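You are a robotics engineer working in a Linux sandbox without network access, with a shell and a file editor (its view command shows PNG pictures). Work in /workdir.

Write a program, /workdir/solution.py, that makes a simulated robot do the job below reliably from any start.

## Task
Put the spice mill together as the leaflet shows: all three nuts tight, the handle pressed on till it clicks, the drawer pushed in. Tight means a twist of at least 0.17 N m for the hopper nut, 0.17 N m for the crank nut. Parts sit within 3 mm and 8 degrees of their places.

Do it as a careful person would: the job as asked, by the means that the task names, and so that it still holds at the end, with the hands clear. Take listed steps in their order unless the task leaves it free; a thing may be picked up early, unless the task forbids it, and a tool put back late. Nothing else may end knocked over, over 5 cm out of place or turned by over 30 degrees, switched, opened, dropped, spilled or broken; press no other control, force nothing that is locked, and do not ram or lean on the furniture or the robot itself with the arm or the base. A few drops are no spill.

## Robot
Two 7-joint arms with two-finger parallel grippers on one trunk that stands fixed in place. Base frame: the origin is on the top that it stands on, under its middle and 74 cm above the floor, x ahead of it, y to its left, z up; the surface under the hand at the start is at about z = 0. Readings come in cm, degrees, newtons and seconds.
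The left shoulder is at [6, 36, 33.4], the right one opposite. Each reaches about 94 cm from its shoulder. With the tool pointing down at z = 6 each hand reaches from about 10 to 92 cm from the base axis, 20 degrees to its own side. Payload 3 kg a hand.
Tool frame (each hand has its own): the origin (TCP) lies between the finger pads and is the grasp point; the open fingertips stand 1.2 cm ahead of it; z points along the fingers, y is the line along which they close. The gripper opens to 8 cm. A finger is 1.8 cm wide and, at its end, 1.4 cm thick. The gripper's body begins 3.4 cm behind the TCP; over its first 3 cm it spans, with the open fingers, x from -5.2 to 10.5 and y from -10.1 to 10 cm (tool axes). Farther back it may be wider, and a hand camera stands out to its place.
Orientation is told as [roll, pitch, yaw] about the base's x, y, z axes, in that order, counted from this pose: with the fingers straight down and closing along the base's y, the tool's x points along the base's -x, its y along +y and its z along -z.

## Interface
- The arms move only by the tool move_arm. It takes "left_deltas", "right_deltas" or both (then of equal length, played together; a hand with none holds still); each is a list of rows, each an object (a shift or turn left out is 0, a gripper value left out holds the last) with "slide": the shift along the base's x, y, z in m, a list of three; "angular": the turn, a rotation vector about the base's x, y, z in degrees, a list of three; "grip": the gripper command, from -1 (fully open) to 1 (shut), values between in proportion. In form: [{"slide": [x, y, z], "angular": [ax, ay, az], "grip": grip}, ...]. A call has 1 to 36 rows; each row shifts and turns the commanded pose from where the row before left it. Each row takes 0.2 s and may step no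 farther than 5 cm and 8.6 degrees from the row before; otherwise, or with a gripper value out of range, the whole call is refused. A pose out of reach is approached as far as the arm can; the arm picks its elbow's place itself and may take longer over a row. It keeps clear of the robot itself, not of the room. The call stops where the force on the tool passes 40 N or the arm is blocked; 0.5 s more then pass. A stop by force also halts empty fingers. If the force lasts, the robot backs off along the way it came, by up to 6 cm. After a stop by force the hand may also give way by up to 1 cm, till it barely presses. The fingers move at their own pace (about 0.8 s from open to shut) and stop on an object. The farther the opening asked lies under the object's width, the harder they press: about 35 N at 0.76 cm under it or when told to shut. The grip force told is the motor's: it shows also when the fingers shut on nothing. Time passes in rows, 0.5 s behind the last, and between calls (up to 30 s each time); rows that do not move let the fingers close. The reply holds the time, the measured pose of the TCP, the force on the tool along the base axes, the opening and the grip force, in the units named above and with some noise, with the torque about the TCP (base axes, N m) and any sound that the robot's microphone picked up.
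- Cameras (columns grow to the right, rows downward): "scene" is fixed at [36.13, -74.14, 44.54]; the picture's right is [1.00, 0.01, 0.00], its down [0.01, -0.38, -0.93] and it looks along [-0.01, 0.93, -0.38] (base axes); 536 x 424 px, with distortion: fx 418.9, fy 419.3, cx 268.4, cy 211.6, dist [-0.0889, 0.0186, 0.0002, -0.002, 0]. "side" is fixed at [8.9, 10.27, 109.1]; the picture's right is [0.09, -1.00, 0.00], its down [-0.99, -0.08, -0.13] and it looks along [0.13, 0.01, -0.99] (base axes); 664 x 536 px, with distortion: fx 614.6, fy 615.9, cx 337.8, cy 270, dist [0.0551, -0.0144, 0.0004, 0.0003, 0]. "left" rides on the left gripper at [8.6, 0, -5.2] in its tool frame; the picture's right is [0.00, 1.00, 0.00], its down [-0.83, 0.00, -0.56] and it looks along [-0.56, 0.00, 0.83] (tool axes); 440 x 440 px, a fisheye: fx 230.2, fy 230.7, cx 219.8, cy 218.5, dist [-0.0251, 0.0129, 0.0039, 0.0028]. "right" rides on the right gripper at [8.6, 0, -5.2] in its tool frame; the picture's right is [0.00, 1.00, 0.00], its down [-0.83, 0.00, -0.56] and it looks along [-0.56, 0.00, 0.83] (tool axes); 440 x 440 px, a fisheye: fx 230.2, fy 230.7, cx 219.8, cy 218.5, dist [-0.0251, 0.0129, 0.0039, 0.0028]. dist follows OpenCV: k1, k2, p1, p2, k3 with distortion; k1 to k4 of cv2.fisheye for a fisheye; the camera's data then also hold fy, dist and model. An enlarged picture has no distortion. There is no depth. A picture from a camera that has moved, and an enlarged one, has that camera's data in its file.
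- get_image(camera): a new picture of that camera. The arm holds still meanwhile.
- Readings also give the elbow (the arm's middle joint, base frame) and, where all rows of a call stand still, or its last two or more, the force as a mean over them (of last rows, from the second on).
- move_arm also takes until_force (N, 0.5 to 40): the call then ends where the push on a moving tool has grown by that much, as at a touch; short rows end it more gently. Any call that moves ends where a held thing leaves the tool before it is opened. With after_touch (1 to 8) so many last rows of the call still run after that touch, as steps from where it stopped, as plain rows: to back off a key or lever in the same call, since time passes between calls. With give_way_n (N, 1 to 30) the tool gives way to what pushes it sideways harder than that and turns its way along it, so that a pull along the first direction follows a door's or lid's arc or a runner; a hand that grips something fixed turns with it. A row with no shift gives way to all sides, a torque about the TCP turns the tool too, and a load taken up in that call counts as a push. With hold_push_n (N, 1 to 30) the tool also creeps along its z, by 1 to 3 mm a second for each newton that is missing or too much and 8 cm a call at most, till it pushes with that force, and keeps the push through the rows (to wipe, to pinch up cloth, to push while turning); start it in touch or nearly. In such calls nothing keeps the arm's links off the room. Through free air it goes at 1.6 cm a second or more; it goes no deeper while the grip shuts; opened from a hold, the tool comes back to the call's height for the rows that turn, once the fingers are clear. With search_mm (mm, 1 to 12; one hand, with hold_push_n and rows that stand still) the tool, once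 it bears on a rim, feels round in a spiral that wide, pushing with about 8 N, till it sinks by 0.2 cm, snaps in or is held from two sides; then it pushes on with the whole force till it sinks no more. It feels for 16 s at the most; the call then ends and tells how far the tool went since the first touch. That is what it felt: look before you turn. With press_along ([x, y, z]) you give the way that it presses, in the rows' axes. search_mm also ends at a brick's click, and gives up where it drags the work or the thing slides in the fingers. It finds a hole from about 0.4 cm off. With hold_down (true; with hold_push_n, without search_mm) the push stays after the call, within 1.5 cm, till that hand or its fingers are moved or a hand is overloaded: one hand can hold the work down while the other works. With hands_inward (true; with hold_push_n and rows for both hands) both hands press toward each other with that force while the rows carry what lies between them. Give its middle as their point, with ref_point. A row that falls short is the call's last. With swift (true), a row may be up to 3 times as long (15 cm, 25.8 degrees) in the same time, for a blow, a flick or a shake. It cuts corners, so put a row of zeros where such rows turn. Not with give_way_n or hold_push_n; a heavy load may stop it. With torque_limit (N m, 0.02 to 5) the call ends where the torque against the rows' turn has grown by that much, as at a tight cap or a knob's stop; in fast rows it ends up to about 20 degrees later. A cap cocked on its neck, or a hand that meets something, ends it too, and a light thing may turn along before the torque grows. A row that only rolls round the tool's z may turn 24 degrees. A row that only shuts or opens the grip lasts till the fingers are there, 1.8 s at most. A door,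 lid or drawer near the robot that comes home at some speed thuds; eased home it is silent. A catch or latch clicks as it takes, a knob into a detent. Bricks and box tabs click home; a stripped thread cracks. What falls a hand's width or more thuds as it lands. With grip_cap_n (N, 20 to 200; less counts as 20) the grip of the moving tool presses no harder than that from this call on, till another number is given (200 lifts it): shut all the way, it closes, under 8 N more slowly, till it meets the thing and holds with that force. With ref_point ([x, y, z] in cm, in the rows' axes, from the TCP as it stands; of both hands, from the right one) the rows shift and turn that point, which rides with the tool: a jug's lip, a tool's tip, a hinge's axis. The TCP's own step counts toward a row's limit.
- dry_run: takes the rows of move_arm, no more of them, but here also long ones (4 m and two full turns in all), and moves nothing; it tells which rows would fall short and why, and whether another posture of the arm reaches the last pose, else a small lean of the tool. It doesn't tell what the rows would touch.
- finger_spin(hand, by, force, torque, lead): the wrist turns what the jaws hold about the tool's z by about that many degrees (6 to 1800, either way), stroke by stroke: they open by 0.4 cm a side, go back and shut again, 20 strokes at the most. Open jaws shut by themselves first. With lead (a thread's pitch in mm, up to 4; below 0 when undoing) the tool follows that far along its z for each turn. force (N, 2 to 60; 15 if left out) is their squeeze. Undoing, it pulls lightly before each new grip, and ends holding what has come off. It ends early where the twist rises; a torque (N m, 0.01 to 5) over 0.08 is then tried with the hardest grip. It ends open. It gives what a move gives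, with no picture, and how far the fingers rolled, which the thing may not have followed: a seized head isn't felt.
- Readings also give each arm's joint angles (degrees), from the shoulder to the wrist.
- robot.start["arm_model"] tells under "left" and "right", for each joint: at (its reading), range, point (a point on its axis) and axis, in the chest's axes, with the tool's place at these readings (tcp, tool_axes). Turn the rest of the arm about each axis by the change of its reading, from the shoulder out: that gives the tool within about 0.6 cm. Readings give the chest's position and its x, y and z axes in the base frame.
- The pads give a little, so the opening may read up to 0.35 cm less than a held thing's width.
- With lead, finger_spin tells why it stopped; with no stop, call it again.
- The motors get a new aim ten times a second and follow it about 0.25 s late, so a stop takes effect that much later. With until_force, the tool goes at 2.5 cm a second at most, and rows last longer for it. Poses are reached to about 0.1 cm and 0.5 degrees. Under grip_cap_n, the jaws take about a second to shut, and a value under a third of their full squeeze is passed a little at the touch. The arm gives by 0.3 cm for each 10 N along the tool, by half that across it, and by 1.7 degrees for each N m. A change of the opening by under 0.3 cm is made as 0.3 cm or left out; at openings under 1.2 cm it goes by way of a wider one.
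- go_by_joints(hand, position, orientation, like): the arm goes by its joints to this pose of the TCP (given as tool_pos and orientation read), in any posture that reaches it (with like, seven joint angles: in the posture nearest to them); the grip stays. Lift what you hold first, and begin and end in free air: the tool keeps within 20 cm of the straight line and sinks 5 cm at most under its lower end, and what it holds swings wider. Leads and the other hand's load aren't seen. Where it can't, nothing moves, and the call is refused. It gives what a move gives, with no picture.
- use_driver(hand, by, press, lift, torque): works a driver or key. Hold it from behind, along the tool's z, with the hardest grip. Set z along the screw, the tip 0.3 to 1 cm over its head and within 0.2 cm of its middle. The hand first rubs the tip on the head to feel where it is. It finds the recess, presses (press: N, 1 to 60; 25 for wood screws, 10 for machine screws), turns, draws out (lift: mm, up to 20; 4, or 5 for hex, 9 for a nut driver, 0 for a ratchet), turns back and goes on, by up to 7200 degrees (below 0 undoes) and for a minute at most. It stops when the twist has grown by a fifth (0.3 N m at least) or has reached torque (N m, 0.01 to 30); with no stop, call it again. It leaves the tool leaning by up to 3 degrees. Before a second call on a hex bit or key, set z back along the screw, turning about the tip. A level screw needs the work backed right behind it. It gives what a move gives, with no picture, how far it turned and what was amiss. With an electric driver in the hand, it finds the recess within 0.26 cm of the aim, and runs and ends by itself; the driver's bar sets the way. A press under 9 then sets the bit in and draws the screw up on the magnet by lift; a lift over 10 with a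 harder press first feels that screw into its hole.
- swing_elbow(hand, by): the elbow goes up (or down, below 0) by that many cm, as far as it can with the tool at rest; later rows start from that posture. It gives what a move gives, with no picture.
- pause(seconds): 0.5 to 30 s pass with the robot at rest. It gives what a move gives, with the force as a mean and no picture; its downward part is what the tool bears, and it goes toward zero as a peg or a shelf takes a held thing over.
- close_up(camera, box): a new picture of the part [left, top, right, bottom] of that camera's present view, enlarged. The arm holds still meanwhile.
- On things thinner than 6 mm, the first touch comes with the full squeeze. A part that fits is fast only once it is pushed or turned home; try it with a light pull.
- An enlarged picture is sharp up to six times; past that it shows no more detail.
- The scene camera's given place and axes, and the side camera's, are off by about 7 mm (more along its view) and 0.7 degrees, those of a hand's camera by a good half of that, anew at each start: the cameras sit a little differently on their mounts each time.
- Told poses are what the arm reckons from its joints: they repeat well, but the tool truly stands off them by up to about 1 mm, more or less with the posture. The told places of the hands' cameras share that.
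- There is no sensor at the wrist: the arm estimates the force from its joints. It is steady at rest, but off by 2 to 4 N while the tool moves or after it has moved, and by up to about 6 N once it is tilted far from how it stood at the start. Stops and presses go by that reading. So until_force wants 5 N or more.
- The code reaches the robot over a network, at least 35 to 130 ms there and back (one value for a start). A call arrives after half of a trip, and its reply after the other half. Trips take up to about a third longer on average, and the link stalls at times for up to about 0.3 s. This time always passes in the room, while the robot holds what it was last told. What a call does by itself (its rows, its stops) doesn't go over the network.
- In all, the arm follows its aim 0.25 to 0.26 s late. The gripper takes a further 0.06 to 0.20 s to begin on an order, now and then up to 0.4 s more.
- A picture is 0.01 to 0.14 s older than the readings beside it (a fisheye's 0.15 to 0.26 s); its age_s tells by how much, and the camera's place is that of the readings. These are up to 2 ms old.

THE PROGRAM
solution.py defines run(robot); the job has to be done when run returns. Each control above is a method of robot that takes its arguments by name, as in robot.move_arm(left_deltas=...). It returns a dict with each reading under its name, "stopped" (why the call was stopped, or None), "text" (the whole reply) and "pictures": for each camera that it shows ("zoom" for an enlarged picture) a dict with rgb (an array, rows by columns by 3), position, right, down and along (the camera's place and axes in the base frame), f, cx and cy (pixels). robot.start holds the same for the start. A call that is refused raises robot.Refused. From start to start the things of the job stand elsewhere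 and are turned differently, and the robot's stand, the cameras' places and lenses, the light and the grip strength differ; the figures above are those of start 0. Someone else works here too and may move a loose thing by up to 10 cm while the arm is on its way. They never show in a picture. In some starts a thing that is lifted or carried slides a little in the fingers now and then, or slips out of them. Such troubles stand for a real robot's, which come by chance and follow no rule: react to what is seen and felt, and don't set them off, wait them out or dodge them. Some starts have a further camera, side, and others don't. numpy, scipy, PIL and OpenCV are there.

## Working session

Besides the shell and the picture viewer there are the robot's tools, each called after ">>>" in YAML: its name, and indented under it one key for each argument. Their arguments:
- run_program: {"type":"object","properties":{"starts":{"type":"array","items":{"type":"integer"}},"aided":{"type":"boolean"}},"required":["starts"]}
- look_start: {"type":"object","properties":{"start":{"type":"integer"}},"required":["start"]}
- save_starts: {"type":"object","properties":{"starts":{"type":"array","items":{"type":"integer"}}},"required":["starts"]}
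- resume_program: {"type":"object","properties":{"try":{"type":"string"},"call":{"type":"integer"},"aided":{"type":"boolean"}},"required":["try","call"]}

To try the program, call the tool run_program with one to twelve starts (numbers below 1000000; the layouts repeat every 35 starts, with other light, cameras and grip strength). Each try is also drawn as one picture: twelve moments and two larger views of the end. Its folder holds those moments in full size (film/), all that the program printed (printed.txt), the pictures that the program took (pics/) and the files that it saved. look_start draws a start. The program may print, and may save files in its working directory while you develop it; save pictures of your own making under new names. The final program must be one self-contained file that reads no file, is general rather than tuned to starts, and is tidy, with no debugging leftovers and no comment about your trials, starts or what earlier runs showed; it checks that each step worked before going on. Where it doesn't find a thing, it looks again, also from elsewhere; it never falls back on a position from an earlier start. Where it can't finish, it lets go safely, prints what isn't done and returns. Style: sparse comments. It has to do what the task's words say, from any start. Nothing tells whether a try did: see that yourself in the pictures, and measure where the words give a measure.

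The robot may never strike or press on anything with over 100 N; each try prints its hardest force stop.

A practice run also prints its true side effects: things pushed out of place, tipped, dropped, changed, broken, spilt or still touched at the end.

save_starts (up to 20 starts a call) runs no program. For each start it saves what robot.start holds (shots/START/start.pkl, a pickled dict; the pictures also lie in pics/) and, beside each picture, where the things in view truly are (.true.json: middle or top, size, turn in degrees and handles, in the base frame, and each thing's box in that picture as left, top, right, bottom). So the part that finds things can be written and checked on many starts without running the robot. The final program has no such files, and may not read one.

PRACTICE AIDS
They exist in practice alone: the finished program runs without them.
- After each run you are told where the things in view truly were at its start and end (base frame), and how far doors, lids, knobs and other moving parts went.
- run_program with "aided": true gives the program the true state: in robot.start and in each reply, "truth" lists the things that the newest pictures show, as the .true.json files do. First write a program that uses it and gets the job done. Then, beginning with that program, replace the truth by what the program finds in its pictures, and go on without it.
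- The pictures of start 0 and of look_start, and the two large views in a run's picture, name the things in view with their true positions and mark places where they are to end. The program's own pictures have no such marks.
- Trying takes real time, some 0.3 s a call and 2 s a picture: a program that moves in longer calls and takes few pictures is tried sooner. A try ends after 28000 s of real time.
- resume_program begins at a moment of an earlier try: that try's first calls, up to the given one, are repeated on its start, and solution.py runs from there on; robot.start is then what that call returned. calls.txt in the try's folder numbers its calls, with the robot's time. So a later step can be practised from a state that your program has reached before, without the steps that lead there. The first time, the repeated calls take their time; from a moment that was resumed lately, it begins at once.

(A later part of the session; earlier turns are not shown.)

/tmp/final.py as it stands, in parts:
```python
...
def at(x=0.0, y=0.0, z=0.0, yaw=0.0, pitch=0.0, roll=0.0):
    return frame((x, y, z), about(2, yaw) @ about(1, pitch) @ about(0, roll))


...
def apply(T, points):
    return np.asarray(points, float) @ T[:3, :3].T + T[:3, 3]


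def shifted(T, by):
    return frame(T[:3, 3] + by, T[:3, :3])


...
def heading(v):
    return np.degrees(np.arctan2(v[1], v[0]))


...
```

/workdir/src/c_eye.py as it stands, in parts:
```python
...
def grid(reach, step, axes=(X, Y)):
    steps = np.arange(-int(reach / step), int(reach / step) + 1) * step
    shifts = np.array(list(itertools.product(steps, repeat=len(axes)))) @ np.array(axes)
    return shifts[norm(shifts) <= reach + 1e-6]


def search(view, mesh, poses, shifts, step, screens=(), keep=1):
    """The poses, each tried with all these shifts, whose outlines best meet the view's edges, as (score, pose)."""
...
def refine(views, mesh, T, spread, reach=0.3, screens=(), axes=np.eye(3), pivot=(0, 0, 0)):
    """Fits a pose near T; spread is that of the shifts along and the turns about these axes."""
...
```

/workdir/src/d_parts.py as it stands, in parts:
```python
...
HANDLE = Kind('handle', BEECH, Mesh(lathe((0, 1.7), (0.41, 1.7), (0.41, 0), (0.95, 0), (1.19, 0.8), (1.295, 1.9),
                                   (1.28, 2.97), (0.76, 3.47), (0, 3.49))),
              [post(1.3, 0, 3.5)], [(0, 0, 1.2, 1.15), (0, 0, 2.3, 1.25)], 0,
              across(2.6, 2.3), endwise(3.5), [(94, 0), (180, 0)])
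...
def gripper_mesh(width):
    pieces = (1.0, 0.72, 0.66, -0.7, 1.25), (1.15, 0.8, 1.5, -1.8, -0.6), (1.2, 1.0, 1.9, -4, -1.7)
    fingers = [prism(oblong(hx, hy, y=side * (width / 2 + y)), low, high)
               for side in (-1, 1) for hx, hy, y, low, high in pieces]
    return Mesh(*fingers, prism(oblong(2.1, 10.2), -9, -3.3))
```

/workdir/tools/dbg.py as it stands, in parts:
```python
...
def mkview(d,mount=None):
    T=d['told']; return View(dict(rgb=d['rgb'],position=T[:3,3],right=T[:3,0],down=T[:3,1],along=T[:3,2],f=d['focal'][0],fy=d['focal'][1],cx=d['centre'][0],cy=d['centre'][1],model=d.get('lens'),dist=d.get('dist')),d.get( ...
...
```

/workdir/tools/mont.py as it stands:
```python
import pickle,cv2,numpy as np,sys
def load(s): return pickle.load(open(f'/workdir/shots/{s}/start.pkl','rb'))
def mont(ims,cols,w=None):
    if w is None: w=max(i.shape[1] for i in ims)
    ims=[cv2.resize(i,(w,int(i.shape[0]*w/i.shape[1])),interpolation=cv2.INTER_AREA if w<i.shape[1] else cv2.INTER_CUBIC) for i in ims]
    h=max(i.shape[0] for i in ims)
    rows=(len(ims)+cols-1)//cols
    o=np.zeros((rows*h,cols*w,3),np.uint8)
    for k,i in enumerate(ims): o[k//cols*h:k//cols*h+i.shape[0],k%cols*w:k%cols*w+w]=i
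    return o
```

```bash
cd /workdir; grep -n -B8 -A2 "out of reach" runs/062_start134/log.txt | cut -c1-230 | head -60
```

```text
338-[1522s #1055] crank 0.66 [0.12 0.03 0.06] ypr[-0.5 -0.3 -0.2]
339-[1524s #1056] CHECKPOINT 12
340-[1524s #1056] STEP drawer pushed in
341-[1524s #1056] fit plan drawer right 2.18 0.4 [4.03 2.12 2.6 ] ypr[-90.  30.   0.]
342-[1533s #1062] sight drawer 0.75 [ 47.99 -40.48   0.  ] ypr[-179.7    0.     0. ] moved [ 0.01 -0.21  0.  ] ypr[0.3 0.  0. ]
343-[1539s #1066] gripped pos[43.95, -42.62, 2.56] o[-0.1, 30.0, 90.3] F[0.0, -0.9, -0.6] M[0.17, 0.13, 0.06] w0.37 g30.9
344-[1542s #1069] inspect drawer 0.73 change [-0.06 -0.08  0.01] ypr[0. 0. 0.] 
345-[1551s #1072] showing 0.246
346:[1552s #1073] move_arm says ['right hand out of reach, approached as far as the arm can: row 3 (row 3: the arm would meet the other arm; short by 1.8 cm and 0.0 degrees)']
347:[1552s #1073] FAILED the right hand did not get there: out of reach
348-[1555s #1076] REFUSED right it found no way there; nothing moved [ 60.5  26.   20.5 128.1 -48.4  52.3 -28.1] [ 35.3 -15.5  50.6 138.6 -63.5  57.  -39.3] [-15.  -37.9  -1.6 123.3  -0.8  94.6 -16.2]
349-[1569s #1086] found case 0.67 0.67 True [1.   0.43 0.93]  [33.  6.]
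350-[1581s #1092] inspect drawer 0.79 change [-0.02  0.03  0.07] ypr[0. 0. 0.] 
351-[1586s #1095] put pos[49.19, -37.99, 2.55] o[-0.2, 30.0, 0.0] F[1.0, -0.9, 1.4] M[0.19, 0.05, 0.09] w0.37 g31.4
352-[1589s #1097] fit plan drawer right 2.17 0.4 [4.03 2.12 2.6 ] ypr[-90.  30.   0.]
353-[1592s #1101] sight drawer 0.72 [ 51.28 -41.96   0.  ] ypr[90.  0.  0.] moved [0.04 0.04 0.  ] ypr[0. 0. 0.]
354-[1599s #1106] gripped pos[49.15, -37.93, 2.61] o[-0.1, 29.9, 0.0] F[0.4, 0.9, 1.2] M[-0.05, 0.0, 0.17] w0.37 g31.0
355-[1602s #1109] inspect drawer 0.78 change [-0.11  0.01  0.02] ypr[0. 0. 0.] 
356-[1609s #1112] showing 0.25
357:[1610s #1113] move_arm says ['right hand out of reach, approached as far as the arm can: row 3 (row 3: the arm would meet the other arm; short by 1.8 cm and 0.0 degrees)']
358:[1610s #1113] FAILED the right hand did not get there: out of reach
359-[1614s #1116] REFUSED right it found no way there; nothing moved [ 60.5  26.   20.5 128.1 -48.2  52.4 -28.1] [ 29.7  -9.9  50.8 135.9 -53.6  47.2 -46.2] [-14.9 -37.8  -1.7 123.2  -0.9  94.8 -16.5]
360-[1624s #1123] inspect drawer 0.8 change [-0.11  0.01  0.01] ypr[0. 0. 0.] 
361-[1629s #1126] put pos[46.99, -37.87, 2.6] o[-0.1, 30.0, 30.2] F[0.3, -0.3, 1.8] M[0.09, 0.01, -0.01] w0.37 g30.5
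362-[1636s #1132] found case 0.65 0.66 True [1.   0.46 1.  ]  [33.  6.]
363-[1651s #1142] found drawer 0.63 0.73 True [1.   0.93 0.77]  [ 51. -40.]
364-[1651s #1142] fit plan drawer right 2.52 0.4 [4.03 2.12 2.6 ] ypr[-90.  30.   0.]
365-[1660s #1146] sight drawer 0.76 [ 50.88 -40.25  -0.  ] ypr[120.2   0.    0. ] moved [-0.02  0.04 -0.  ] ypr[0. 0. 0.]
366-[1669s #1152] gripped pos[47.03, -37.81, 2.59] o[-0.1, 30.1, 30.2] F[0.9, 1.5, 0.1] M[-0.08, 0.08, 0.08] w0.37 g31.4
367-[1671s #1155] inspect drawer 0.81 change [-0.07 -0.02  0.06] ypr[0. 0. 0.] 
368-[1678s #1157] showing 0.22
369:[1680s #1158] move_arm says ['right hand out of reach, approached as far as the arm can: row 3 (row 3: the arm would meet the other arm; short by 1.5 cm and 0.0 degrees)']
370:[1680s #1158] FAILED the right hand did not get there: out of reach
371-[1681s #1159] REFUSED right it found no way there; nothing moved [ 60.7  26.1  20.4 128.  -48.3  52.6 -27.9] [ 35.5 -15.4  50.5 138.5 -63.4  57.2 -39.2] [-14.8 -37.8  -1.7 123.2  -0.9  94.7 -16.4]
372-[1694s #1169] found case 0.67 0.68 True [1.   0.43 0.93]  [33.  6.]
--
374-[1710s #1178] move_arm says ["stopped in row 5 (right hand): the force on the tool changed by as much as was asked; the commanded pose now lies on the row's line, as far along as the tool got"]
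375-[1710s #1178] put pos[49.2, -36.0, 2.6] o[-0.1, 30.4, -0.4] F[0.0, 1.6, 2.1] M[-0.06, -0.05, 0.22] w0.37 g31.5
376-[1712s #1180] fit plan drawer right 2.97 0.4 [4.03 2.12 2.6 ] ypr[-90.  30.   0.]
377-[1715s #1184] sight drawer 0.68 [ 51.24 -39.97   0.  ] ypr[89.6  0.   0. ] moved [0.03 0.08 0.  ] ypr[-0.4  0.   0. ]
378-[1721s #1187] gripped pos[49.19, -35.98, 2.59] o[-0.3, 30.3, -0.6] F[-0.4, 0.4, 2.4] M[0.05, -0.12, 0.01] w0.37 g31.3
379-[1723s #1188] WIDTH 0.37 0.82
380-[1724s #1190] inspect drawer 0.66 change [-0.12  0.02  0.34] ypr[-0.2 -3.1 -0.5] 
381-[1732s #1193] showing 0.244
382:[1733s #1194] move_arm says ['right hand out of reach, approached as far as the arm can: row 3 (row 3: the arm would meet the other arm; short by 1.8 cm and 0.0 degrees)']
383:[1733s #1194] FAILED the right hand did not get there: out of reach
384-[1736s #1197] REFUSED right it found no way there; nothing moved [ 60.   26.   20.9 128.2 -48.4  52.3 -28.2] [ 29.8  -9.5  49.3 135.2 -46.   49.8 -45.6] [-14.7 -38.   -1.7 123.4  -1.   94.5 -16. ]
385-[1746s #1204] inspect drawer 0.72 change [-0.17  0.01  0.26] ypr[ 0.  -2.7 -0.6] 
--
387-[1752s #1207] put pos[47.14, -35.87, 2.85] o[-0.2, 30.8, 29.6] F[0.8, 0.7, 0.6] M[0.12, 0.05, 0.05] w0.37 g30.8
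388-[1759s #1213] found case 0.65 0.67 True [1.   0.47 1.  ]  [33.  6.]
389-[1765s #1217] found drawer 0.71 0.67 True [1.   0.93 0.83]  [ 51. -38.]
390-[1765s #1217] fit plan drawer right 3.32 0.4 [4.03 2.13 2.6 ] ypr[-90.  30.   0.]
391-[1772s #1221] sight drawer 0.72 [ 50.75 -38.39  -0.  ] ypr[119.7   0.    0. ] moved [-0.    0.05 -0.  ] ypr[0. 0. 0.]
392-[1780s #1226] gripped pos[46.92, -35.95, 2.58] o[0.2, 30.0, 29.8] F[-0.5, -0.7, 1.5] M[0.15, -0.07, 0.0] w0.37 g31.2
393-[1783s #1229] inspect drawer 0.81 change [-0.07 -0.02  0.08] ypr[0. 0. 0.] 
394-[1790s #1231] showing 0.242
395:[1791s #1232] move_arm says ['right hand out of reach, approached as far as the arm can: row 3 (row 3: the arm would meet the other arm; short by 1.8 cm and 0.0 degrees)']
396:[1791s #1232] FAILED the right hand did not get there: out of reach
397-[1793s #1233] REFUSED right it found no way there; nothing moved [ 60.3  26.   20.7 128.2 -48.4  52.2 -28.3] [ 35.1 -15.5  50.7 138.7 -63.5  56.9 -39.5] [-14.7 -38.   -1.8 123.4  -1.   94.5 -16. ]
```

```bash
cd /workdir; cat src/e_robot.py; sed -n 84,247p src/b_arm.py
```

```text
# ---------------------------------------------------------------- the robot

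CAMERA = frame((8.6, 0, -5.2), unit(np.array([[0, 1, 0], [-0.827, 0, -0.562], [-0.562, 0, 0.827]])).T)


def opening(width):
    return float(np.clip(1 - width / 4, -1, 1))


class Hand:
    def __init__(self, cell, name):
        start = cell.robot.start
        self.cell, self.name = cell, name
        self.arm = Kinematics(start['arm_model'][name], np.array(start['chest position']))
        self.mount = np.eye(4)
        self.held, self.grasp, self.span = None, None, 0.0
        self.way_out = []

    def read(self, what):
        return np.array(self.cell.state[f'{self.name}_{what}'], float)

    @property
    def other(self):
        return next(hand for hand in self.cell.hands if hand is not self)

    @property
    def q(self):
        return self.read('joint angles')

    @property
    def width(self):
        return float(self.read('width'))

    @property
    def pose(self):
        roll, pitch, yaw = self.read('orientation')
        return at(*self.read('tool_pos'), yaw, pitch, roll) @ DOWN

    def riders(self, width=None):
        spheres = finger_spheres(self.width if width is None else width)
        if self.held:
            load = self.held.kind.spheres
            spheres = np.r_[spheres, np.c_[apply(self.grasp, load[:, :3]), load[:, 3]]]
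        return spheres

    def room(self, width=None, without=(), alone=False):
        """This arm's room; alone: as it will be once the other arm is parked."""
        other = self.other
        centres, radii = other.arm.spheres(other.home if alone else other.q, other.riders())
        return Room(self.arm, self.riders(width), self.cell.blocks(without), (centres[0], radii), self.cell)

    def rows(self, T, step=3.0, swing=7.0):
        now = self.pose
        shift, swivel = T[:3, 3] - now[:3, 3], turn_between(now, T)
        count = int(max(norm(shift) / step, norm(swivel) / swing)) + 1
        return [{'slide': list(shift / count / 100), 'angular': list(swivel / count)}] * count

    def move(self, control, **arguments):
        reply = self.cell.call(control, **arguments)
        if self.held and abs(self.width - self.span) > 0.12: log('WIDTH', self.span, self.width)  #D
        if self.held and ('left the tool' in str(reply['stopped']) or self.width < min(0.15, self.span - 0.15)):
            part, self.held = self.held, None
            part.pose = self.pose @ self.grasp
            raise Failed(f'the {part.kind.name} slipped out of the fingers')
        return reply

    def play(self, rows, **options):
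        for i in range(0, len(rows), 36):
            reply = self.move('move_arm', **{f'{self.name}_deltas': rows[i:i + 36]}, **options)
            if reply['stopped']:
                break
        return reply

    def line(self, T, step=3.0, swing=7.0):
        stopped = self.play(self.rows(T, step, swing))['stopped']
        if stopped or norm((self.pose - T)[:3, 3]) > 1:
            raise Failed(f"the {self.name} hand did not get there: {stopped or 'out of reach'}")

    def touch(self, T, step, force):
        """Goes toward T and tells whether it met something on the way."""
        # Friction in the joints reads as a light push while the arm sets off.
        rows, run_up = self.rows(T, step), round(0.3 / step) * (force < 10)
        stretches = (rows[:run_up], 12), (rows[run_up:], force)
        return any(self.play(stretch, until_force=limit)['stopped'] for stretch, limit in stretches if stretch)

    def settle(self, T):
        """Goes to T and takes up what friction in the joints leaves over."""
        self.line(T, 2.0)
        for _ in range(4):
            now = self.pose
            if alike(now, T, 0.05, 0.4):
                break
            self.line(blend(now, T, 0.6))

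    def grip(self, width, **options):
        return self.play([{'grip': opening(width)}], **options)

    def hop(self, q, T=None):
        T = self.arm.tool(q) if T is None else T
        angles = Rotation.from_matrix((T @ DOWN)[:3, :3]).as_euler('xyz', degrees=True)
        try:
            stopped = self.move('go_by_joints', hand=self.name, position=T[:3, 3].tolist(),
                                orientation=angles.tolist(), like=q.tolist())['stopped']
        except self.cell.robot.Refused as why:
            log('REFUSED', self.name, why, self.q, q.round(1), self.other.q)  #D
            for share in np.linspace(self.q, q, 5)[1:]:
                self.line(self.arm.tool(share))
        else:
            if stopped:
                raise Failed(f'the {self.name} arm was stopped: {stopped}')

    def travel(self, goal, T=None, without=()):
        """Goes to these joint angles round whatever is in the way."""
        last, self.way_out = self.q, []
        for point in self.room(without=without).path(last, goal):
            count = int(np.abs(point - last)[:6].max() / 60) + 1
            for q in np.linspace(last, point, count + 1)[1:]:
                self.hop(q, T if np.allclose(q, goal) else None)
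            last = point
        self.way_out = [self.pose]
        watch(self.cell)  #D

    def back_out(self):
        """Returns to where the last travel ended."""
        while self.way_out:
            self.line(self.way_out.pop(), 1.5)

    @property
    def screens(self):
        screens = [(gripper_mesh(self.width), self.pose)]
        return screens + [(self.held.kind.mesh, self.pose @ self.grasp)] if self.held else screens

    def picture(self):
        self.cell.come_to_rest()
        return View(self.cell.call('get_image', camera=self.name)['pictures'][self.name], self.mount)

    def zoom(self, points, margin=1.0):
        """An enlarged picture that holds these points."""
        self.cell.come_to_rest()
        wide = self.cell.lenses[self.name]
        local = apply(inv(self.pose @ CAMERA @ self.mount), points)
        uv = wide.pixels(local)
        half = np.ptp(uv, axis=0).max() / 2 + margin * wide.focal[0] / norm(local).min()
        half = int(np.clip(half, wide.size[0] / 12, wide.size[0] * 0.33))
        middle = np.clip((uv.min(0) + uv.max(0)) / 2, half, wide.size - half).astype(int)
        box = [*(middle - half).tolist(), *(middle + half).tolist()]
        return View(self.cell.call('close_up', camera=self.name, box=box)['pictures']['zoom'], self.mount)


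class Cell:
    """The robot and what it knows of the table."""

    def __init__(self, robot):
        self.robot, self.state = robot, robot.start
        self.hands = [Hand(self, name) for name in HANDS]
        shoulders = [hand.arm.shoulder for hand in self.hands]
        self.stand, self.margins = stand_blocks(shoulders), margin_blocks(shoulders)
        self.lenses = {name: View(picture) for name, picture in robot.start['pictures'].items()}
        self.parts, self.sides, self.unseen = {}, {-1: 66, 1: 66}, []
        self.suspect, self.squeeze, self.moving, self.clicks = None, 0.0, False, 0
        for hand in self.hands:
            T = at(38, 46 * np.sign(hand.arm.shoulder[1]), 54) @ DOWN
            postures = hand.arm.postures(T)
            hand.home = postures[(hand.arm.awkwardness(postures) + norm(postures - hand.q) / 300).argmin()]

    @property
    def case(self):
        return self.parts['case']

    @property
    def known(self):
        held = [hand.held for hand in self.hands]
        return [part for part in self.parts.values() if part.pose is not None and part not in held]

    @property
    def loose(self):
        return [part for part in self.parts.values() if part.kind.holds and part.seat is None]

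    def place(self, part, pose):
        """Notes a part's pose; the case takes the fitted parts along."""
        part.pose = pose
        for other in self.parts.values() if part.kind is CASE else ():
            if other.seat is not None:
                other.pose = pose @ other.seat

    def call(self, control, **arguments):
        reply = getattr(self.robot, control)(**arguments)
        if 'left_tool_pos' in reply:
            self.state = reply
        self.moving = control in ('move_arm', 'go_by_joints')
        self.clicks += any('heard' in line and ('snap' in line or 'click' in line) for line in reply['text'].splitlines())
        dbg_call(self, control, arguments, reply)  #D
        return reply

    def come_to_rest(self):
        """Pictures are older than the readings beside them, so the arm has to have stood still for a moment."""
        if self.moving:
            self.call('pause', seconds=0.5)

    def blocks(self, without=()):
        """The things on the table, the wall behind it, and the sides, of which no more is free than the parts need."""
        for side in (-1, 1):
            self.sides[side] = max([self.sides[side]] + [side * part.middle[1] + 14 for part in self.known])
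        walls = [slab(50, 150, 0, 150, x=123.5)]
        walls += [slab(150, 50, 0, 150, y=side * (y + 50)) for side, y in self.sides.items()]
        return walls + self.unseen + [blk for part in self.known if part not in without for blk in part.blocks]
    def spheres(self, q, extra):
        """Centres and radii that cover the arm, with extra spheres riding on the tool."""
        frames = self.frames(np.atleast_2d(q))
        centres = []
        for link, spheres in (*LINK_SPHERES.items(), (6, extra)):
            p, R = frames[link]
            centres.append(p[:, None] + np.asarray(spheres)[:, :3] @ R.transpose(0, 2, 1))
        return np.concatenate(centres, 1), np.r_[LINK_RADII, extra[:, 3]]


def block(T, half, rounding=0.0):
    """A box about T with rounded upright edges; a cylinder where the rounding is its half width."""
    return T, np.array(half, float), rounding


def block_distance(blk, points):
    T, half, rounding = blk
    d = np.abs((points - T[:3, 3]) @ T[:3, :3]) - half
    dx, dy = d[..., 0] + rounding, d[..., 1] + rounding
    flat = np.hypot(np.maximum(dx, 0), np.maximum(dy, 0)) + np.minimum(np.maximum(dx, dy), 0) - rounding
    return np.hypot(np.maximum(flat, 0), np.maximum(d[..., 2], 0)) + np.minimum(np.maximum(flat, d[..., 2]), 0)


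def gap(blocks, points):
    return min(block_distance(blk, points).min() for blk in blocks)


def stand_blocks(shoulders):
    blocks = [block(at(z=5), (5.8, 5.8, 5), 5.8), block(at(-2.5, 0, 11.3), (11, 3.2, 2.2)),
              block(at(-12.8, 0, 48, pitch=-19.5), (2.5, 2.5, 40), 2.5)]
    for x, y, _ in shoulders:
        blocks += [block(at(x, y, 14), (6.5, 6.5, 14), 6.5), block(at(x - 4, y, 7.5), (11.9, 9.8, 7.5), 8)]
    return blocks


def margin_blocks(shoulders):
    """Where the robot itself lets no link go, though fingers may."""
    pole = block(at(-12.8, 0, 48, pitch=-19.5), (4.5, 4.5, 40), 4.5)
    return [pole] + [block(at(x - 2, y, 9), (11.9, 9.8, 9), 7) for x, y, _ in shoulders]


class Room:
    """What one arm has to keep clear of, and the search for postures and paths in it."""

    def __init__(self, arm, extra, blocks, other, cell):
        self.arm, self.extra, self.blocks, self.other = arm, extra, blocks, other
        self.stand, self.margins, self.squeeze = cell.stand, cell.margins, cell.squeeze

    def clearance(self, q):
        c, r = self.arm.spheres(q, self.extra)
        owner = np.r_[OWNER, [7] * len(self.extra)]
        clear = np.min([block_distance(blk, c) for blk in self.blocks], 0) + self.squeeze * (owner == 6)
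        clear = np.minimum(clear, c[..., 2] + 9 * (owner == 7)) - r - 1.5 * (owner < 6)
        far, near = owner >= 3, owner <= 2
        for blocks, some in ((self.stand, far), (self.margins, far & (owner < 7))):
            away = np.min([block_distance(blk, c[:, some]) for blk in blocks], 0)
            clear[:, some] = np.minimum(clear[:, some], away - r[some] - 0.3)
        wrist = (owner >= 4) & (np.arange(len(r)) > np.argmax(owner == 4) + 1)
        own = norm(c[:, wrist, None] - c[:, None, near]) - r[wrist, None] - r[near]
        oc, orad = self.other
        square = (c ** 2).sum(-1)[..., None] + (oc ** 2).sum(-1) - 2 * c @ oc.T
        other = np.sqrt(np.maximum(square, 0)) - r[:, None] - orad - 1.0
        return np.minimum(clear.min(1), np.minimum(own.min((1, 2)), other.min((1, 2))))

    def follow(self, poses, start=None, roomy=1.5):
        """Best continuous postures through these tool poses as (cost, postures), or None."""
        steps = [poses[0]]
        for A, B in zip(poses, poses[1:]):
            count = int(max(norm(B[:3, 3] - A[:3, 3]) / 3, norm(turn_between(A, B)) / 15)) + 1
            steps += [blend(A, B, (i + 1) / count) for i in range(count)]
        chain = self.arm.postures(steps[0], 6.0) if start is None else np.array([start])
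        chain = chain[np.argsort(self.arm.awkwardness(chain))[:40], None]
        for T in steps[1:]:
            options = self.arm.postures(T)
            if not len(options) or not len(chain):
                return None
            jump = norm(chain[:, -1, None] - options)
            chain = np.concatenate([chain, options[jump.argmin(1), None]], 1)[jump.min(1) < 32]
        if not len(chain):
            return None
        cost = self.arm.awkwardness(chain).max(1)
        order = np.argsort(cost)
        for pick in (order[:3], order[3::2]):
            if len(pick):
                clear = self.clearance(chain[pick].reshape(-1, 7)).reshape(len(pick), -1).min(1)
                total = np.where(clear > 0, cost[pick] + 2 * np.maximum(0, 1 - clear / roomy) ** 2, np.inf)
                if np.isfinite(total.min()):
                    return total.min(), chain[pick[total.argmin()]]
        return None

    def path(self, start, goal):
        """Joint waypoints from start to goal."""
        for margin in (2.0, 1.0, 0.4) if self.clearance(goal) > -1.3 else ():
            points = self.path_with(start, goal, margin)
            if points:
                return points
        raise Failed('no free path')

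    def path_with(self, start, goal, margin):
        ends = np.minimum(self.clearance(np.array([start, goal])) - 0.15, margin)

        def free(a, b):
            q = np.linspace(a, b, int(np.abs(b - a) @ [1, 1, 0.8, 0.8, 0.4, 0.4, 0.2] / 2) + 2)
            need = np.minimum(ends[0] + margin / 50 * norm(q - start), ends[1] + margin / 50 * norm(q - goal))
            need = np.minimum(need, margin)
            return all((self.clearance(q[s]) >= need[s]).all() for s in (slice(None, None, 7), slice(None)))

        if free(start, goal):
            return [goal]
        raised = [self.raised(q) for q in (start, goal)]
        for a, b in sorted(itertools.product(*raised), key=lambda ab: norm(ab[0] - start) + norm(ab[1] - goal)):
            if free(start, a) and free(b, goal) and free(a, b):
                return self.shortened([start, a, b, goal], free)
        return self.shortened(self.grow(start, goal, raised, free), free)

    def raised(self, q):
        T, out = self.arm.tool(q), [q]
        outward = unit((T[:3, 3] - self.arm.shoulder) * (1, 1, 0))
        for by in (6 * Z, 14 * Z, 24 * Z, 8 * Z + 10 * outward):
            options = self.arm.postures(shifted(T, by))
            if len(options):
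                out.append(options[norm(options - q).argmin()])
        return out

    def grow(self, start, goal, raised, free):
        """Two random trees that grow toward each other."""
        rng = np.random.default_rng(0)
        trees = [[(root, None)] + [(q, 0) for q in more[1:] if free(root, q)]
                 for root, more in zip((start, goal), raised)]

        def extend(tree, aim, steps):
            index = norm(np.array([q for q, _ in tree]) - aim).argmin()
            for _ in range(steps):
                q = tree[index][0]
                new = q + (aim - q) * min(1, 30 / (norm(aim - q) + 1e-9))
                if not free(q, new):
                    break
                tree.append((new, index))
                index = len(tree) - 1
                if norm(new - aim) < 1e-6:
                    break
            return index

        def branch(tree, index):
            return [] if index is None else [tree[index][0]] + branch(tree, tree[index][1])

        for i in range(500):
            aim = start + rng.uniform() * (goal - start) + rng.normal(0, 20 + i / 10, 7)
            aim = np.clip(aim, self.arm.range[:, 0] + 6, np.minimum(self.arm.range[:, 1] - 6, 168))
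            aim[5] = min(aim[5], 130)
            a, b = i % 2, 1 - i % 2
            tips = {a: extend(trees[a], aim, 2)}
            tips[b] = extend(trees[b], trees[a][tips[a]][0], 20)
            if norm(trees[0][tips[0]][0] - trees[1][tips[1]][0]) < 1e-6:
                return branch(trees[0], tips[0])[::-1] + branch(trees[1], tips[1])[1:]
        return []

    @staticmethod
    def shortened(points, free):
        out, i = [], 0
        while i < len(points) - 1:
            i = next(j for j in range(len(points) - 1, i, -1) if j == i + 1 or free(points[i], points[j]))
            out.append(points[i])
        return out
```

```bash
cd /workdir; ls runs/062_start127 | grep "sight_handle.png" | head -3; cat tools/m.py; sed -n 95,176p src/d_parts.py
```

```text
d106_sight_handle.png
d109_sight_handle.png
d115_sight_handle.png
import sys,glob,os
sys.path.insert(0,'/workdir/tools')
from mont import *
# usage: m.py dir cols width gamma names...
d,cols,w,g=sys.argv[1],int(sys.argv[2]),int(sys.argv[3]),float(sys.argv[4])
ims=[]
for n in sys.argv[5:]:
    for f in sorted(glob.glob(f'{d}/{n}.png')):
        im=(255*(cv2.imread(f)/255.)**g).astype(np.uint8)
        im=cv2.resize(im,(w,int(im.shape[0]*w/im.shape[1])),interpolation=cv2.INTER_AREA if w<im.shape[1] else cv2.INTER_CUBIC)
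        cv2.putText(im,f.replace(d,'')[:-4][-28:],(3,14),0,0.45,(0,255,255),1); ims.append(im)
cv2.imwrite('/workdir/v/m.png',mont(ims,cols,w))
    The mesh is to see it by, the blocks to avoid it and the spheres to carry it. A turn by period maps it on
    itself (0: any turn). It is fitted by one of its holds and may be shifted about by the spare ones too.
    Besides upright it can lie in the rests given as (pitch, roll). The jaws open by play round it, and it counts
    as seen where a share sure of its outline shows.
    """

    def __init__(self, name, tint, mesh, blocks, spheres=(), period=360, holds=(), spare=(), rests=(), play=1.6, sure=0.42):
        self.name, self.tint, self.mesh, self.blocks, self.period = name, tint, mesh, blocks, period
        self.play, self.sure = play, sure
        self.holds, self.spare = list(holds), list(spare)
        self.spheres = np.array(spheres, float).reshape(-1, 4)
        self.middle = (mesh.points.min(0) + mesh.points.max(0)) / 2
        self.radius = norm(mesh.points - self.middle).max()
        self.rests = []
        for pitch, roll in ((0, 0), *rests):
            T = at(pitch=pitch, roll=roll)
            foot = apply(T, mesh.points)[:, 2].min() if pitch or roll else 0
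            self.rests.append(shifted(T, -np.r_[apply(T, self.middle)[:2], foot]))

    def spread(self, width):
        return min(width + self.play, 8)


# A colour against the table's: log ratios of red to green and of green to blue, the greatest brightness, and the
# share of a part that shows it at the least.
Tint = collections.namedtuple('Tint', 'red yellow bright share')
WALNUT, BEECH, RED = Tint(0.29, 0.2, 0, 0.25), Tint(0.16, 0.26, 0.4, 0.55), Tint(0.7, 0.03, 0.3, 0.15)
BRASS, GREEN = Tint(0.2, 0.66, 2, 0.2), Tint(-0.42, 0.3, 0, 0.5)
STEEL, IRON, BLACK = Tint(0, 0, 2, 0.8), Tint(0, 0, -0.3, 0.35), Tint(0, 0, -0.6, 0.5)

CASE = Kind('case', WALNUT, case_mesh(),
            [slab(9.5, 6.6, 0, SILL), slab(8.7, 5.5, 0, CASE_TOP), post(0.3, 8, STUD_TOP, STUD_X),
             post(0.3, 8, STUD_TOP, -STUD_X)], sure=0.3)
HOLDER = Kind('holder', BEECH, Mesh(prism(oblong(3, 3), 0, 1.8)), [slab(3, 3, 0, 1.8)], period=90)
SPINDLE = Kind('spindle', STEEL, spindle_mesh(), [post(1.3, 1, 3), post(0.5, 0, 9), post(0.35, 9, 10.8)],
               [(0, 0, 1.5, 1.5)] + bead((0, 0, 4), (0, 0, 10), 0.7, 4), 90,
               across(1.0, 7.65, range(0, 360, 30)), rests=[(96.3, 0)], sure=0.33)
RING = Kind('burr ring', IRON, ring_mesh(), [post(2.4, 0, 2.4)], [(*p, 1.2, 1.2) for p in circle(1.3, count=6)], 60,
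            across(4.2, 2.35, range(30, 360, 60)), across(4.8, 1.2, range(0, 360, 60)) + endwise(2.4),
            [(90, 0), (180, 0)])
HOPPER = Kind('hopper', RED, hopper_mesh(), [slab(8.7, 1.9, 0, 0.5), slab(5.5, 2.8, 0, 0.5), post(3.6, 0, 4.5)],
              [(0, 0, 3.3, 3.3)] + [(x, y, 1, 1) for x in (-7.8, -5.5, 5.5, 7.8) for y in (-1, 1)], 180,
              across(1.8, 4.3, (0, 180)) + across(7.0, 4.4), rests=[(0, 99.5), (180, 0)], play=0.9)
NUT = Kind('hopper nut', BRASS, washer(1.25, 0.32, 1.3, 0.07), [post(1.25, 0, 1.3)], [(0, 0, 1.2, 1.2)], 0,
           across(2.4, 1.0), across(2.4, 1.5) + endwise(1.3), [(90, 0), (180, 0)])
COLLAR = Kind('collar', GREEN, washer(1.2, 0.535, 1.1, 0.06), [post(1.2, 0, 1.1)], [(0, 0, 1.2, 1.2)], 0,
              across(2.35, 1.0), endwise(1.1), [(90, 0), (180, 0)])
CRANK = Kind('crank', STEEL, crank_mesh(), [slab(4.65, 0.9, 0, 0.8, 3.6), post(0.4, 0, 2.4, STUD_X)],
             bead((-0.2, 0, 0.9), (7.4, 0, 0.9), 0.9, 6), 360, across(1.78, 1.0, (0, 180), x=1.6),
             [(at(x, 0, 0.5, yaw), 1.78) for x in (0.2, 4, 6) for yaw in (0, 180)]
             + [(at(4, 0, 0.39, roll=roll), 0.78) for roll in (90, -90)],
             [(0, 90), (0, -90), (-11.4, 180)], sure=0.35)
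CAP = Kind('crank nut', BLACK, Mesh(lathe((0, 1.4), (0.32, 1.4), (0.32, 0), (1.23, 0), (1.23, 1.24), (1.11, 1.68),
                                   (0.65, 1.9), (0, 2.0)), marks=[lifted(circle(1.11), 1.68)]),
           [post(1.25, 0, 2)], [(0, 0, 1.25, 1.25)], 0, across(2.4, 1.0), across(2.35, 2.2) + endwise(2.0),
           [(90, 0), (180, 0)])
HANDLE = Kind('handle', BEECH, Mesh(lathe((0, 1.7), (0.41, 1.7), (0.41, 0), (0.95, 0), (1.19, 0.8), (1.295, 1.9),
                                   (1.28, 2.97), (0.76, 3.47), (0, 3.49))),
              [post(1.3, 0, 3.5)], [(0, 0, 1.2, 1.15), (0, 0, 2.3, 1.25)], 0,
              across(2.6, 2.3), endwise(3.5), [(94, 0), (180, 0)])
DRAWER = Kind('drawer', BEECH, drawer_mesh(),
              [slab(4.2, 4.8, 0, 3.4, y=4.7), slab(4.8, 0.45, 0, 3.8, y=-0.45), slab(0.9, 1, 1, 2.8, y=-1.9)],
              [(x, y, 1.8, 1.8) for x in (-3, 0, 3) for y in (0.5, 3, 5.5, 8)], 360,
              across(1.74, 1.35, (90, 270), y=-2.15) + across(0.4, 2.3, (90, 270), 4.03, 2.3)
              + across(0.4, 2.3, (90, 270), -4.03, 2.3), across(0.4, 2.3, (0, 180), 0, 9.28), [(90, 0), (-90, 0), (180, 0)],
              sure=0.33)
MILL = Kind('mill', WALNUT, CASE.mesh.joined(HOPPER.mesh, at(z=CASE_TOP)),
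            CASE.blocks + [post(3.6, 8, 13.1), post(1.3, 8, 17.2), slab(8.5, 1.3, 8, 10.5),
                           slab(4.2, 0.9, 14.3, 15.2, 4), post(1.35, 15, 18.6, STUD_X)])
LEAFLET = Kind('leaflet', WALNUT, leaflet_mesh(),
               [block(SHEET @ at(0, 15.2, -1), (21.5, 15.8, 1.4)), slab(15, 5, 0, 12, y=15)])

# Parts that look all but the same with one of their axes reversed. The washers' bores are countersunk from below.
TWINS = {CASE: (0, at(yaw=180)), NUT: (2, at(z=1.3, roll=180)), COLLAR: (2, at(z=1.1, roll=180))}
BORES = {NUT: 0.32, COLLAR: 0.535}


class Part:
    """A thing on the table; once it is fitted, seat is its pose on the case."""

    def __init__(self, kind, pose=None):
        self.kind, self.mesh, self.pose, self.seat = kind, kind.mesh, pose, None
```

```bash
cd /workdir; python3 tools/m.py runs/062_start127 4 330 0.8 'd10[6-9]_*handle' 'd11[0-9]_*handle' 'd14[0-9]_sight_handle'; grep -n "handle" runs/062_start116/log.txt | sed -n 1,40p | cut -c1-170 | grep -v inspect
```

```text
16:[61s #54] found handle 0.5 0.76 True [1.   0.95 1.  ]  [ 28. -38.]
316:[1530s #1004] STEP handle pressed on
317:[1530s #1004] shift handle right 3.29 [ 26.32 -36.55   1.7 ] ypr[-46.6  36.    0. ] [35.74 18.    1.48] ypr[  0.  86. 180.]
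318:[1545s #1009] sight handle 0.69 [ 27.86 -38.15   1.48] ypr[ -46.5   86.  -180. ] moved [ 0.01 -0.01 -0.13] ypr[ 0.   0.  -0.1]
323:[1570s #1026] fit plan handle right 2.33 2.6 [-0.35  0.    2.3 ] ypr[180.  90.   0.]
324:[1574s #1030] sight handle 0.4 [35.71 18.11  1.48] ypr[   1.1   86.  -180. ] moved [-0.   -0.11  0.03] ypr[-0.1  0.  -1.1]
325:[1574s #1030] FAILED the handle is not where it was
327:[1586s #1041] found handle 0.53 0.58 True [1.   0.97 1.  ]  [36. 18.]
329:[1591s #1044] fit plan handle right 2.73 2.6 [-0.35  0.    2.3 ] ypr[180.  90.   0.]
330:[1597s #1048] sight handle 0.41 [35.72 18.12  1.48] ypr[  0.9  86.  180. ] moved [-0.02 -0.03  0.27] ypr[ 0.   0.  -0.2]
331:[1597s #1048] FAILED the handle is not where it was
333:[1608s #1058] found handle 0.49 0.57 True [1.   0.95 1.  ]  [36. 18.]
335:[1613s #1061] fit plan handle right 3.13 2.6 [-0.35  0.    2.3 ] ypr[180.  90.   0.]
336:[1620s #1065] sight handle 0.43 [35.69 18.1   1.48] ypr[  0.9  86.  180. ] moved [-0.02  0.02  0.29] ypr[0. 0. 0.]
350:[1664s #1104] offset handle 0.81 [ 0.03 -0.09 -0.16] ypr[-0.1 -1.1  0.1]
```

View /workdir/v/m.png

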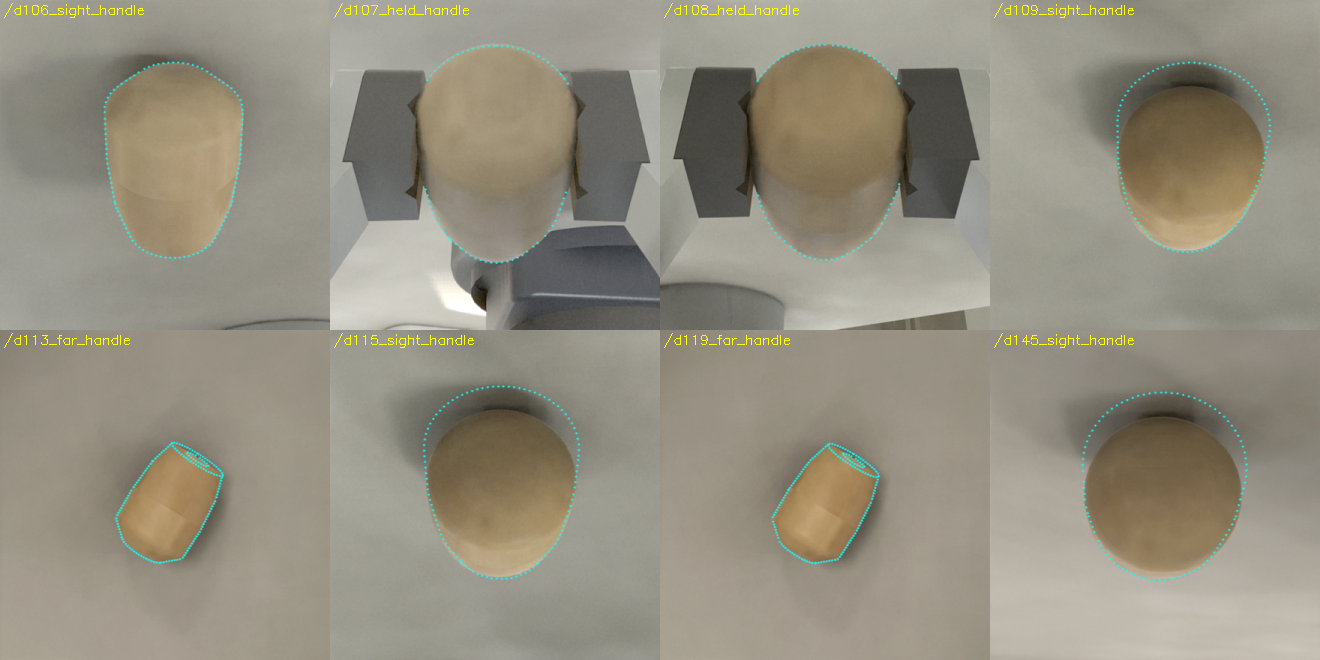

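```bash
cd /workdir/tools; cat lib.py | head -40; sed -n '/^def refine/,/^def search/p' ../src/c_eye.py; cat > /tmp/t1.py <<'EOF'
import sys,glob,pickle
from lib import *
for f in sorted(glob.glob('/workdir/runs/062_start127/d1*_sight_handle.pkl'))[:4]+sorted(glob.glob('/workdir/runs/062_start127/d1*_far_handle.pkl'))[:2]+sorted(glob.glob('/workdir/runs/062_start116/d*_sight_handle.pkl')):
    d=pickle.load(open(f,'rb')); v=mkview(d); T=d['poses'][0]; scr=[(gripper_mesh(d['w']),d['tool'])]
    out=[]
    for p in (80,85,89,94,100,107,112):
        R=at(pitch=p); foot=apply(R,HANDLE.mesh.points)[:,2].min(); rest=shifted(R,-np.r_[apply(R,HANDLE.middle)[:2],foot])
        m=apply(T,HANDLE.middle); P=at(m[0],m[1],0,heading(T[:3,2]))@rest
        found=search(v,HANDLE.mesh,[P],grid(.8,.13),.13,scr,1)
        s,Q=refine([v],HANDLE.mesh,found[0][1],(.3,.3,.15,0,0,8),.2,scr,pivot=HANDLE.middle)
        out.append(f'{p}:{s:.2f}')
    print(f[-30:],out)
EOF
OMP_NUM_THREADS=1 PYTHONPATH=. python3 /tmp/t1.py
```

```text
import sys,glob,pickle,json,os
sys.path.insert(0,'/workdir/tools')
import build
exec(compile(build.source(False),'src','exec'))
from mont import mont
TRUTH=json.load(open('/workdir/truth_all.json'))
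def loadd(pat): return [pickle.load(open(f,'rb')) for f in sorted(glob.glob(pat))]
def show(ims,cols=4,w=440,name='m'): cv2.imwrite(f'/workdir/v/{name}.png',mont([cv2.resize(i,(w,w*i.shape[0]//i.shape[1])) for i in ims],cols,w))
class Stub:
    class Refused(Exception): pass
    def __init__(self,s): self.start=pickle.load(open(f'/workdir/shots/{s%35}/start.pkl','rb'))
def offline(s,ck=None):
    c=Cell(Stub(s)); c.state=dict(c.state); c.parts=true_parts(TRUTH[str(s%35)])
    for h in c.hands: setq(h,h.home)
    if ck:
        d=pickle.load(open(ck,'rb'))
        for n,(k,pose,seat) in d['parts'].items(): c.parts[n]=Part(KINDS[k],pose); c.parts[n].seat=seat
    return c
def setq(h,q):
    T=h.arm.tool(q); s=h.cell.state; s[h.name+'_joint angles']=list(q); s[h.name+'_tool_pos']=list(T[:3,3])
    s[h.name+'_orientation']=list(Rotation.from_matrix((T@DOWN)[:3,:3]).as_euler('xyz',degrees=True))
def why(room,T):
    qs=room.arm.postures(T,6.)
    if not len(qs): return 'noIK'
    g=room.clearance(qs); q=qs[g.argmax()]
    if g.max()>0: return f'ok{g.max():.1f}'
    c,r=room.arm.spheres(q,room.extra); c=c[0]; owner=np.r_[OWNER,[7]*len(room.extra)]; out=[]
    for i,b in enumerate(room.blocks):
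        d=block_distance(b,c)-r-np.where(owner<6,1.5,0); k=d.argmin()
        if d[k]<0: out.append(f'blk{b[1].round(1)}:link{owner[k]}#{k}:{d[k]:.1f}')
    for b in room.stand:
        d=np.where(owner>=3,block_distance(b,c)-r-.3,9); k=d.argmin()
        if d[k]<0: out.append(f'stand{b[1].round(1)}:link{owner[k]}:{d[k]:.1f}')
    return f'{g.max():.1f} '+' '.join(out)
SEATS={'spindle':at(z=5.47),'burr ring':at(z=6.95),'hopper':at(z=8.6),'hopper nut':at(7.2,0,9.1),'hopper nut 2':at(-7.2,0,9.1),'collar':at(z=13.1),'crank':at(z=14.35),'crank nut':at(z=15.15),'handle':at(7.2,0,15.1)}
def built(s,n=9):
    c=offline(s)
    for k in list(SEATS)[:n]: c.parts[k].seat=SEATS[k]
    c.place(c.case,c.case.pose); return c
def short(room,T):
def refine(views, mesh, T, spread, reach=0.3, screens=(), axes=np.eye(3), pivot=(0, 0, 0)):
    """Fits a pose near T; spread is that of the shifts along and the turns about these axes."""
    centre = apply(T, pivot)

    def pose_of(x, _=None):
        R = turn(axes @ x[3:])
        return frame(centre + axes @ x[:3] + R @ (T[:3, 3] - centre), R @ T[:3, :3])

    x, score = fit(views, mesh, pose_of, np.maximum(spread, 1e-3), reach, screens)
    return score, pose_of(x)


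def lifted(outline, z):
    return np.c_[outline, np.full(len(outline), z)]


def circle(radius, x=0.0, count=36):
    a = np.linspace(0, 2 * np.pi, count, endpoint=False)
    return np.c_[x + radius * np.cos(a), radius * np.sin(a)]


def oblong(hx, hy, rounding=0.0, x=0.0, y=0.0):
    arc = np.linspace(0, 90, 6) if rounding else np.array([45.0])
    a = np.radians(np.concatenate([arc + 90 * k for k in range(4)]))
    corner = np.repeat([(1, 1), (-1, 1), (-1, -1), (1, -1)], len(arc), 0) * (hx - rounding, hy - rounding)
    return corner + rounding * np.c_[np.cos(a), np.sin(a)] + (x, y)


def polygon(angles, sides):
    """Where rays at these angles meet a convex outline given by its sides (heading, distance)."""
    a, (normal, distance) = np.radians(angles), np.array(sides, float).T
    r = 1 / (np.cos(a[:, None] - np.radians(normal)) / distance).max(1)
    return np.c_[r * np.cos(a), r * np.sin(a)]


def regular(angles, count, distance):
    return polygon(angles, [(360 / count * k, distance) for k in range(count)])


def stack(*layers):
    return [lifted(outline, z) for outline, z in layers]


def prism(outline, low, high):
    middle = 0 * outline + outline.mean(0)
    return stack((middle, low), (outline, low), (outline, high), (middle, high))


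def lathe(*profile, x=0.0, count=36):
    return stack(*[(circle(r, x, count), z) for r, z in profile])
Traceback (most recent call last):
  File "/tmp/t1.py", line 2, in <module>
    from lib import *
  File "/workdir/tools/lib.py", line 4, in <module>
    exec(compile(build.source(False),'src','exec'))
    ~~~~^^^^^^^^^^^^^^^^^^^^^^^^^^^^^^^^^^^^^^^^^^^
  File "src", line 8, in <module>
    def show(ims,cols=4,w=440,name='m'): cv2.imwrite(f'/workdir/v/{name}.png',mont([cv2.resize(i,(w,w*i.shape[0]//i.shape[1])) for i in ims],cols,w))
    ^^^^^^^^^^
ModuleNotFoundError: No module named 'cv2'
```

```bash
cd /workdir/tools; OMP_NUM_THREADS=1 PYTHONPATH=.:$PYTHONPATH python3 /tmp/t1.py
```

```text
start127/d106_sight_handle.pkl ['80:0.47', '85:0.51', '89:0.73', '94:0.73', '100:0.51', '107:0.46', '112:0.43']
start127/d109_sight_handle.pkl ['80:0.70', '85:0.63', '89:0.42', '94:0.34', '100:0.25', '107:0.21', '112:0.26']
start127/d115_sight_handle.pkl ['80:0.69', '85:0.61', '89:0.33', '94:0.33', '100:0.24', '107:0.23', '112:0.25']
start127/d121_sight_handle.pkl ['80:0.68', '85:0.63', '89:0.33', '94:0.37', '100:0.24', '107:0.23', '112:0.24']
2_start127/d113_far_handle.pkl ['80:0.69', '85:0.79', '89:0.61', '94:0.54', '100:0.51', '107:0.47', '112:0.45']
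2_start127/d119_far_handle.pkl ['80:0.70', '85:0.79', '89:0.63', '94:0.55', '100:0.52', '107:0.48', '112:0.46']
start116/d107_sight_handle.pkl ['80:0.49', '85:0.49', '89:0.59', '94:0.69', '100:0.54', '107:0.40', '112:0.43']
start116/d110_sight_handle.pkl ['80:0.61', '85:0.58', '89:0.43', '94:0.42', '100:0.36', '107:0.32', '112:0.27']
start116/d116_sight_handle.pkl ['80:0.60', '85:0.58', '89:0.45', '94:0.31', '100:0.37', '107:0.32', '112:0.27']
start116/d122_sight_handle.pkl ['80:0.61', '85:0.60', '89:0.46', '94:0.44', '100:0.36', '107:0.31', '112:0.28']
```

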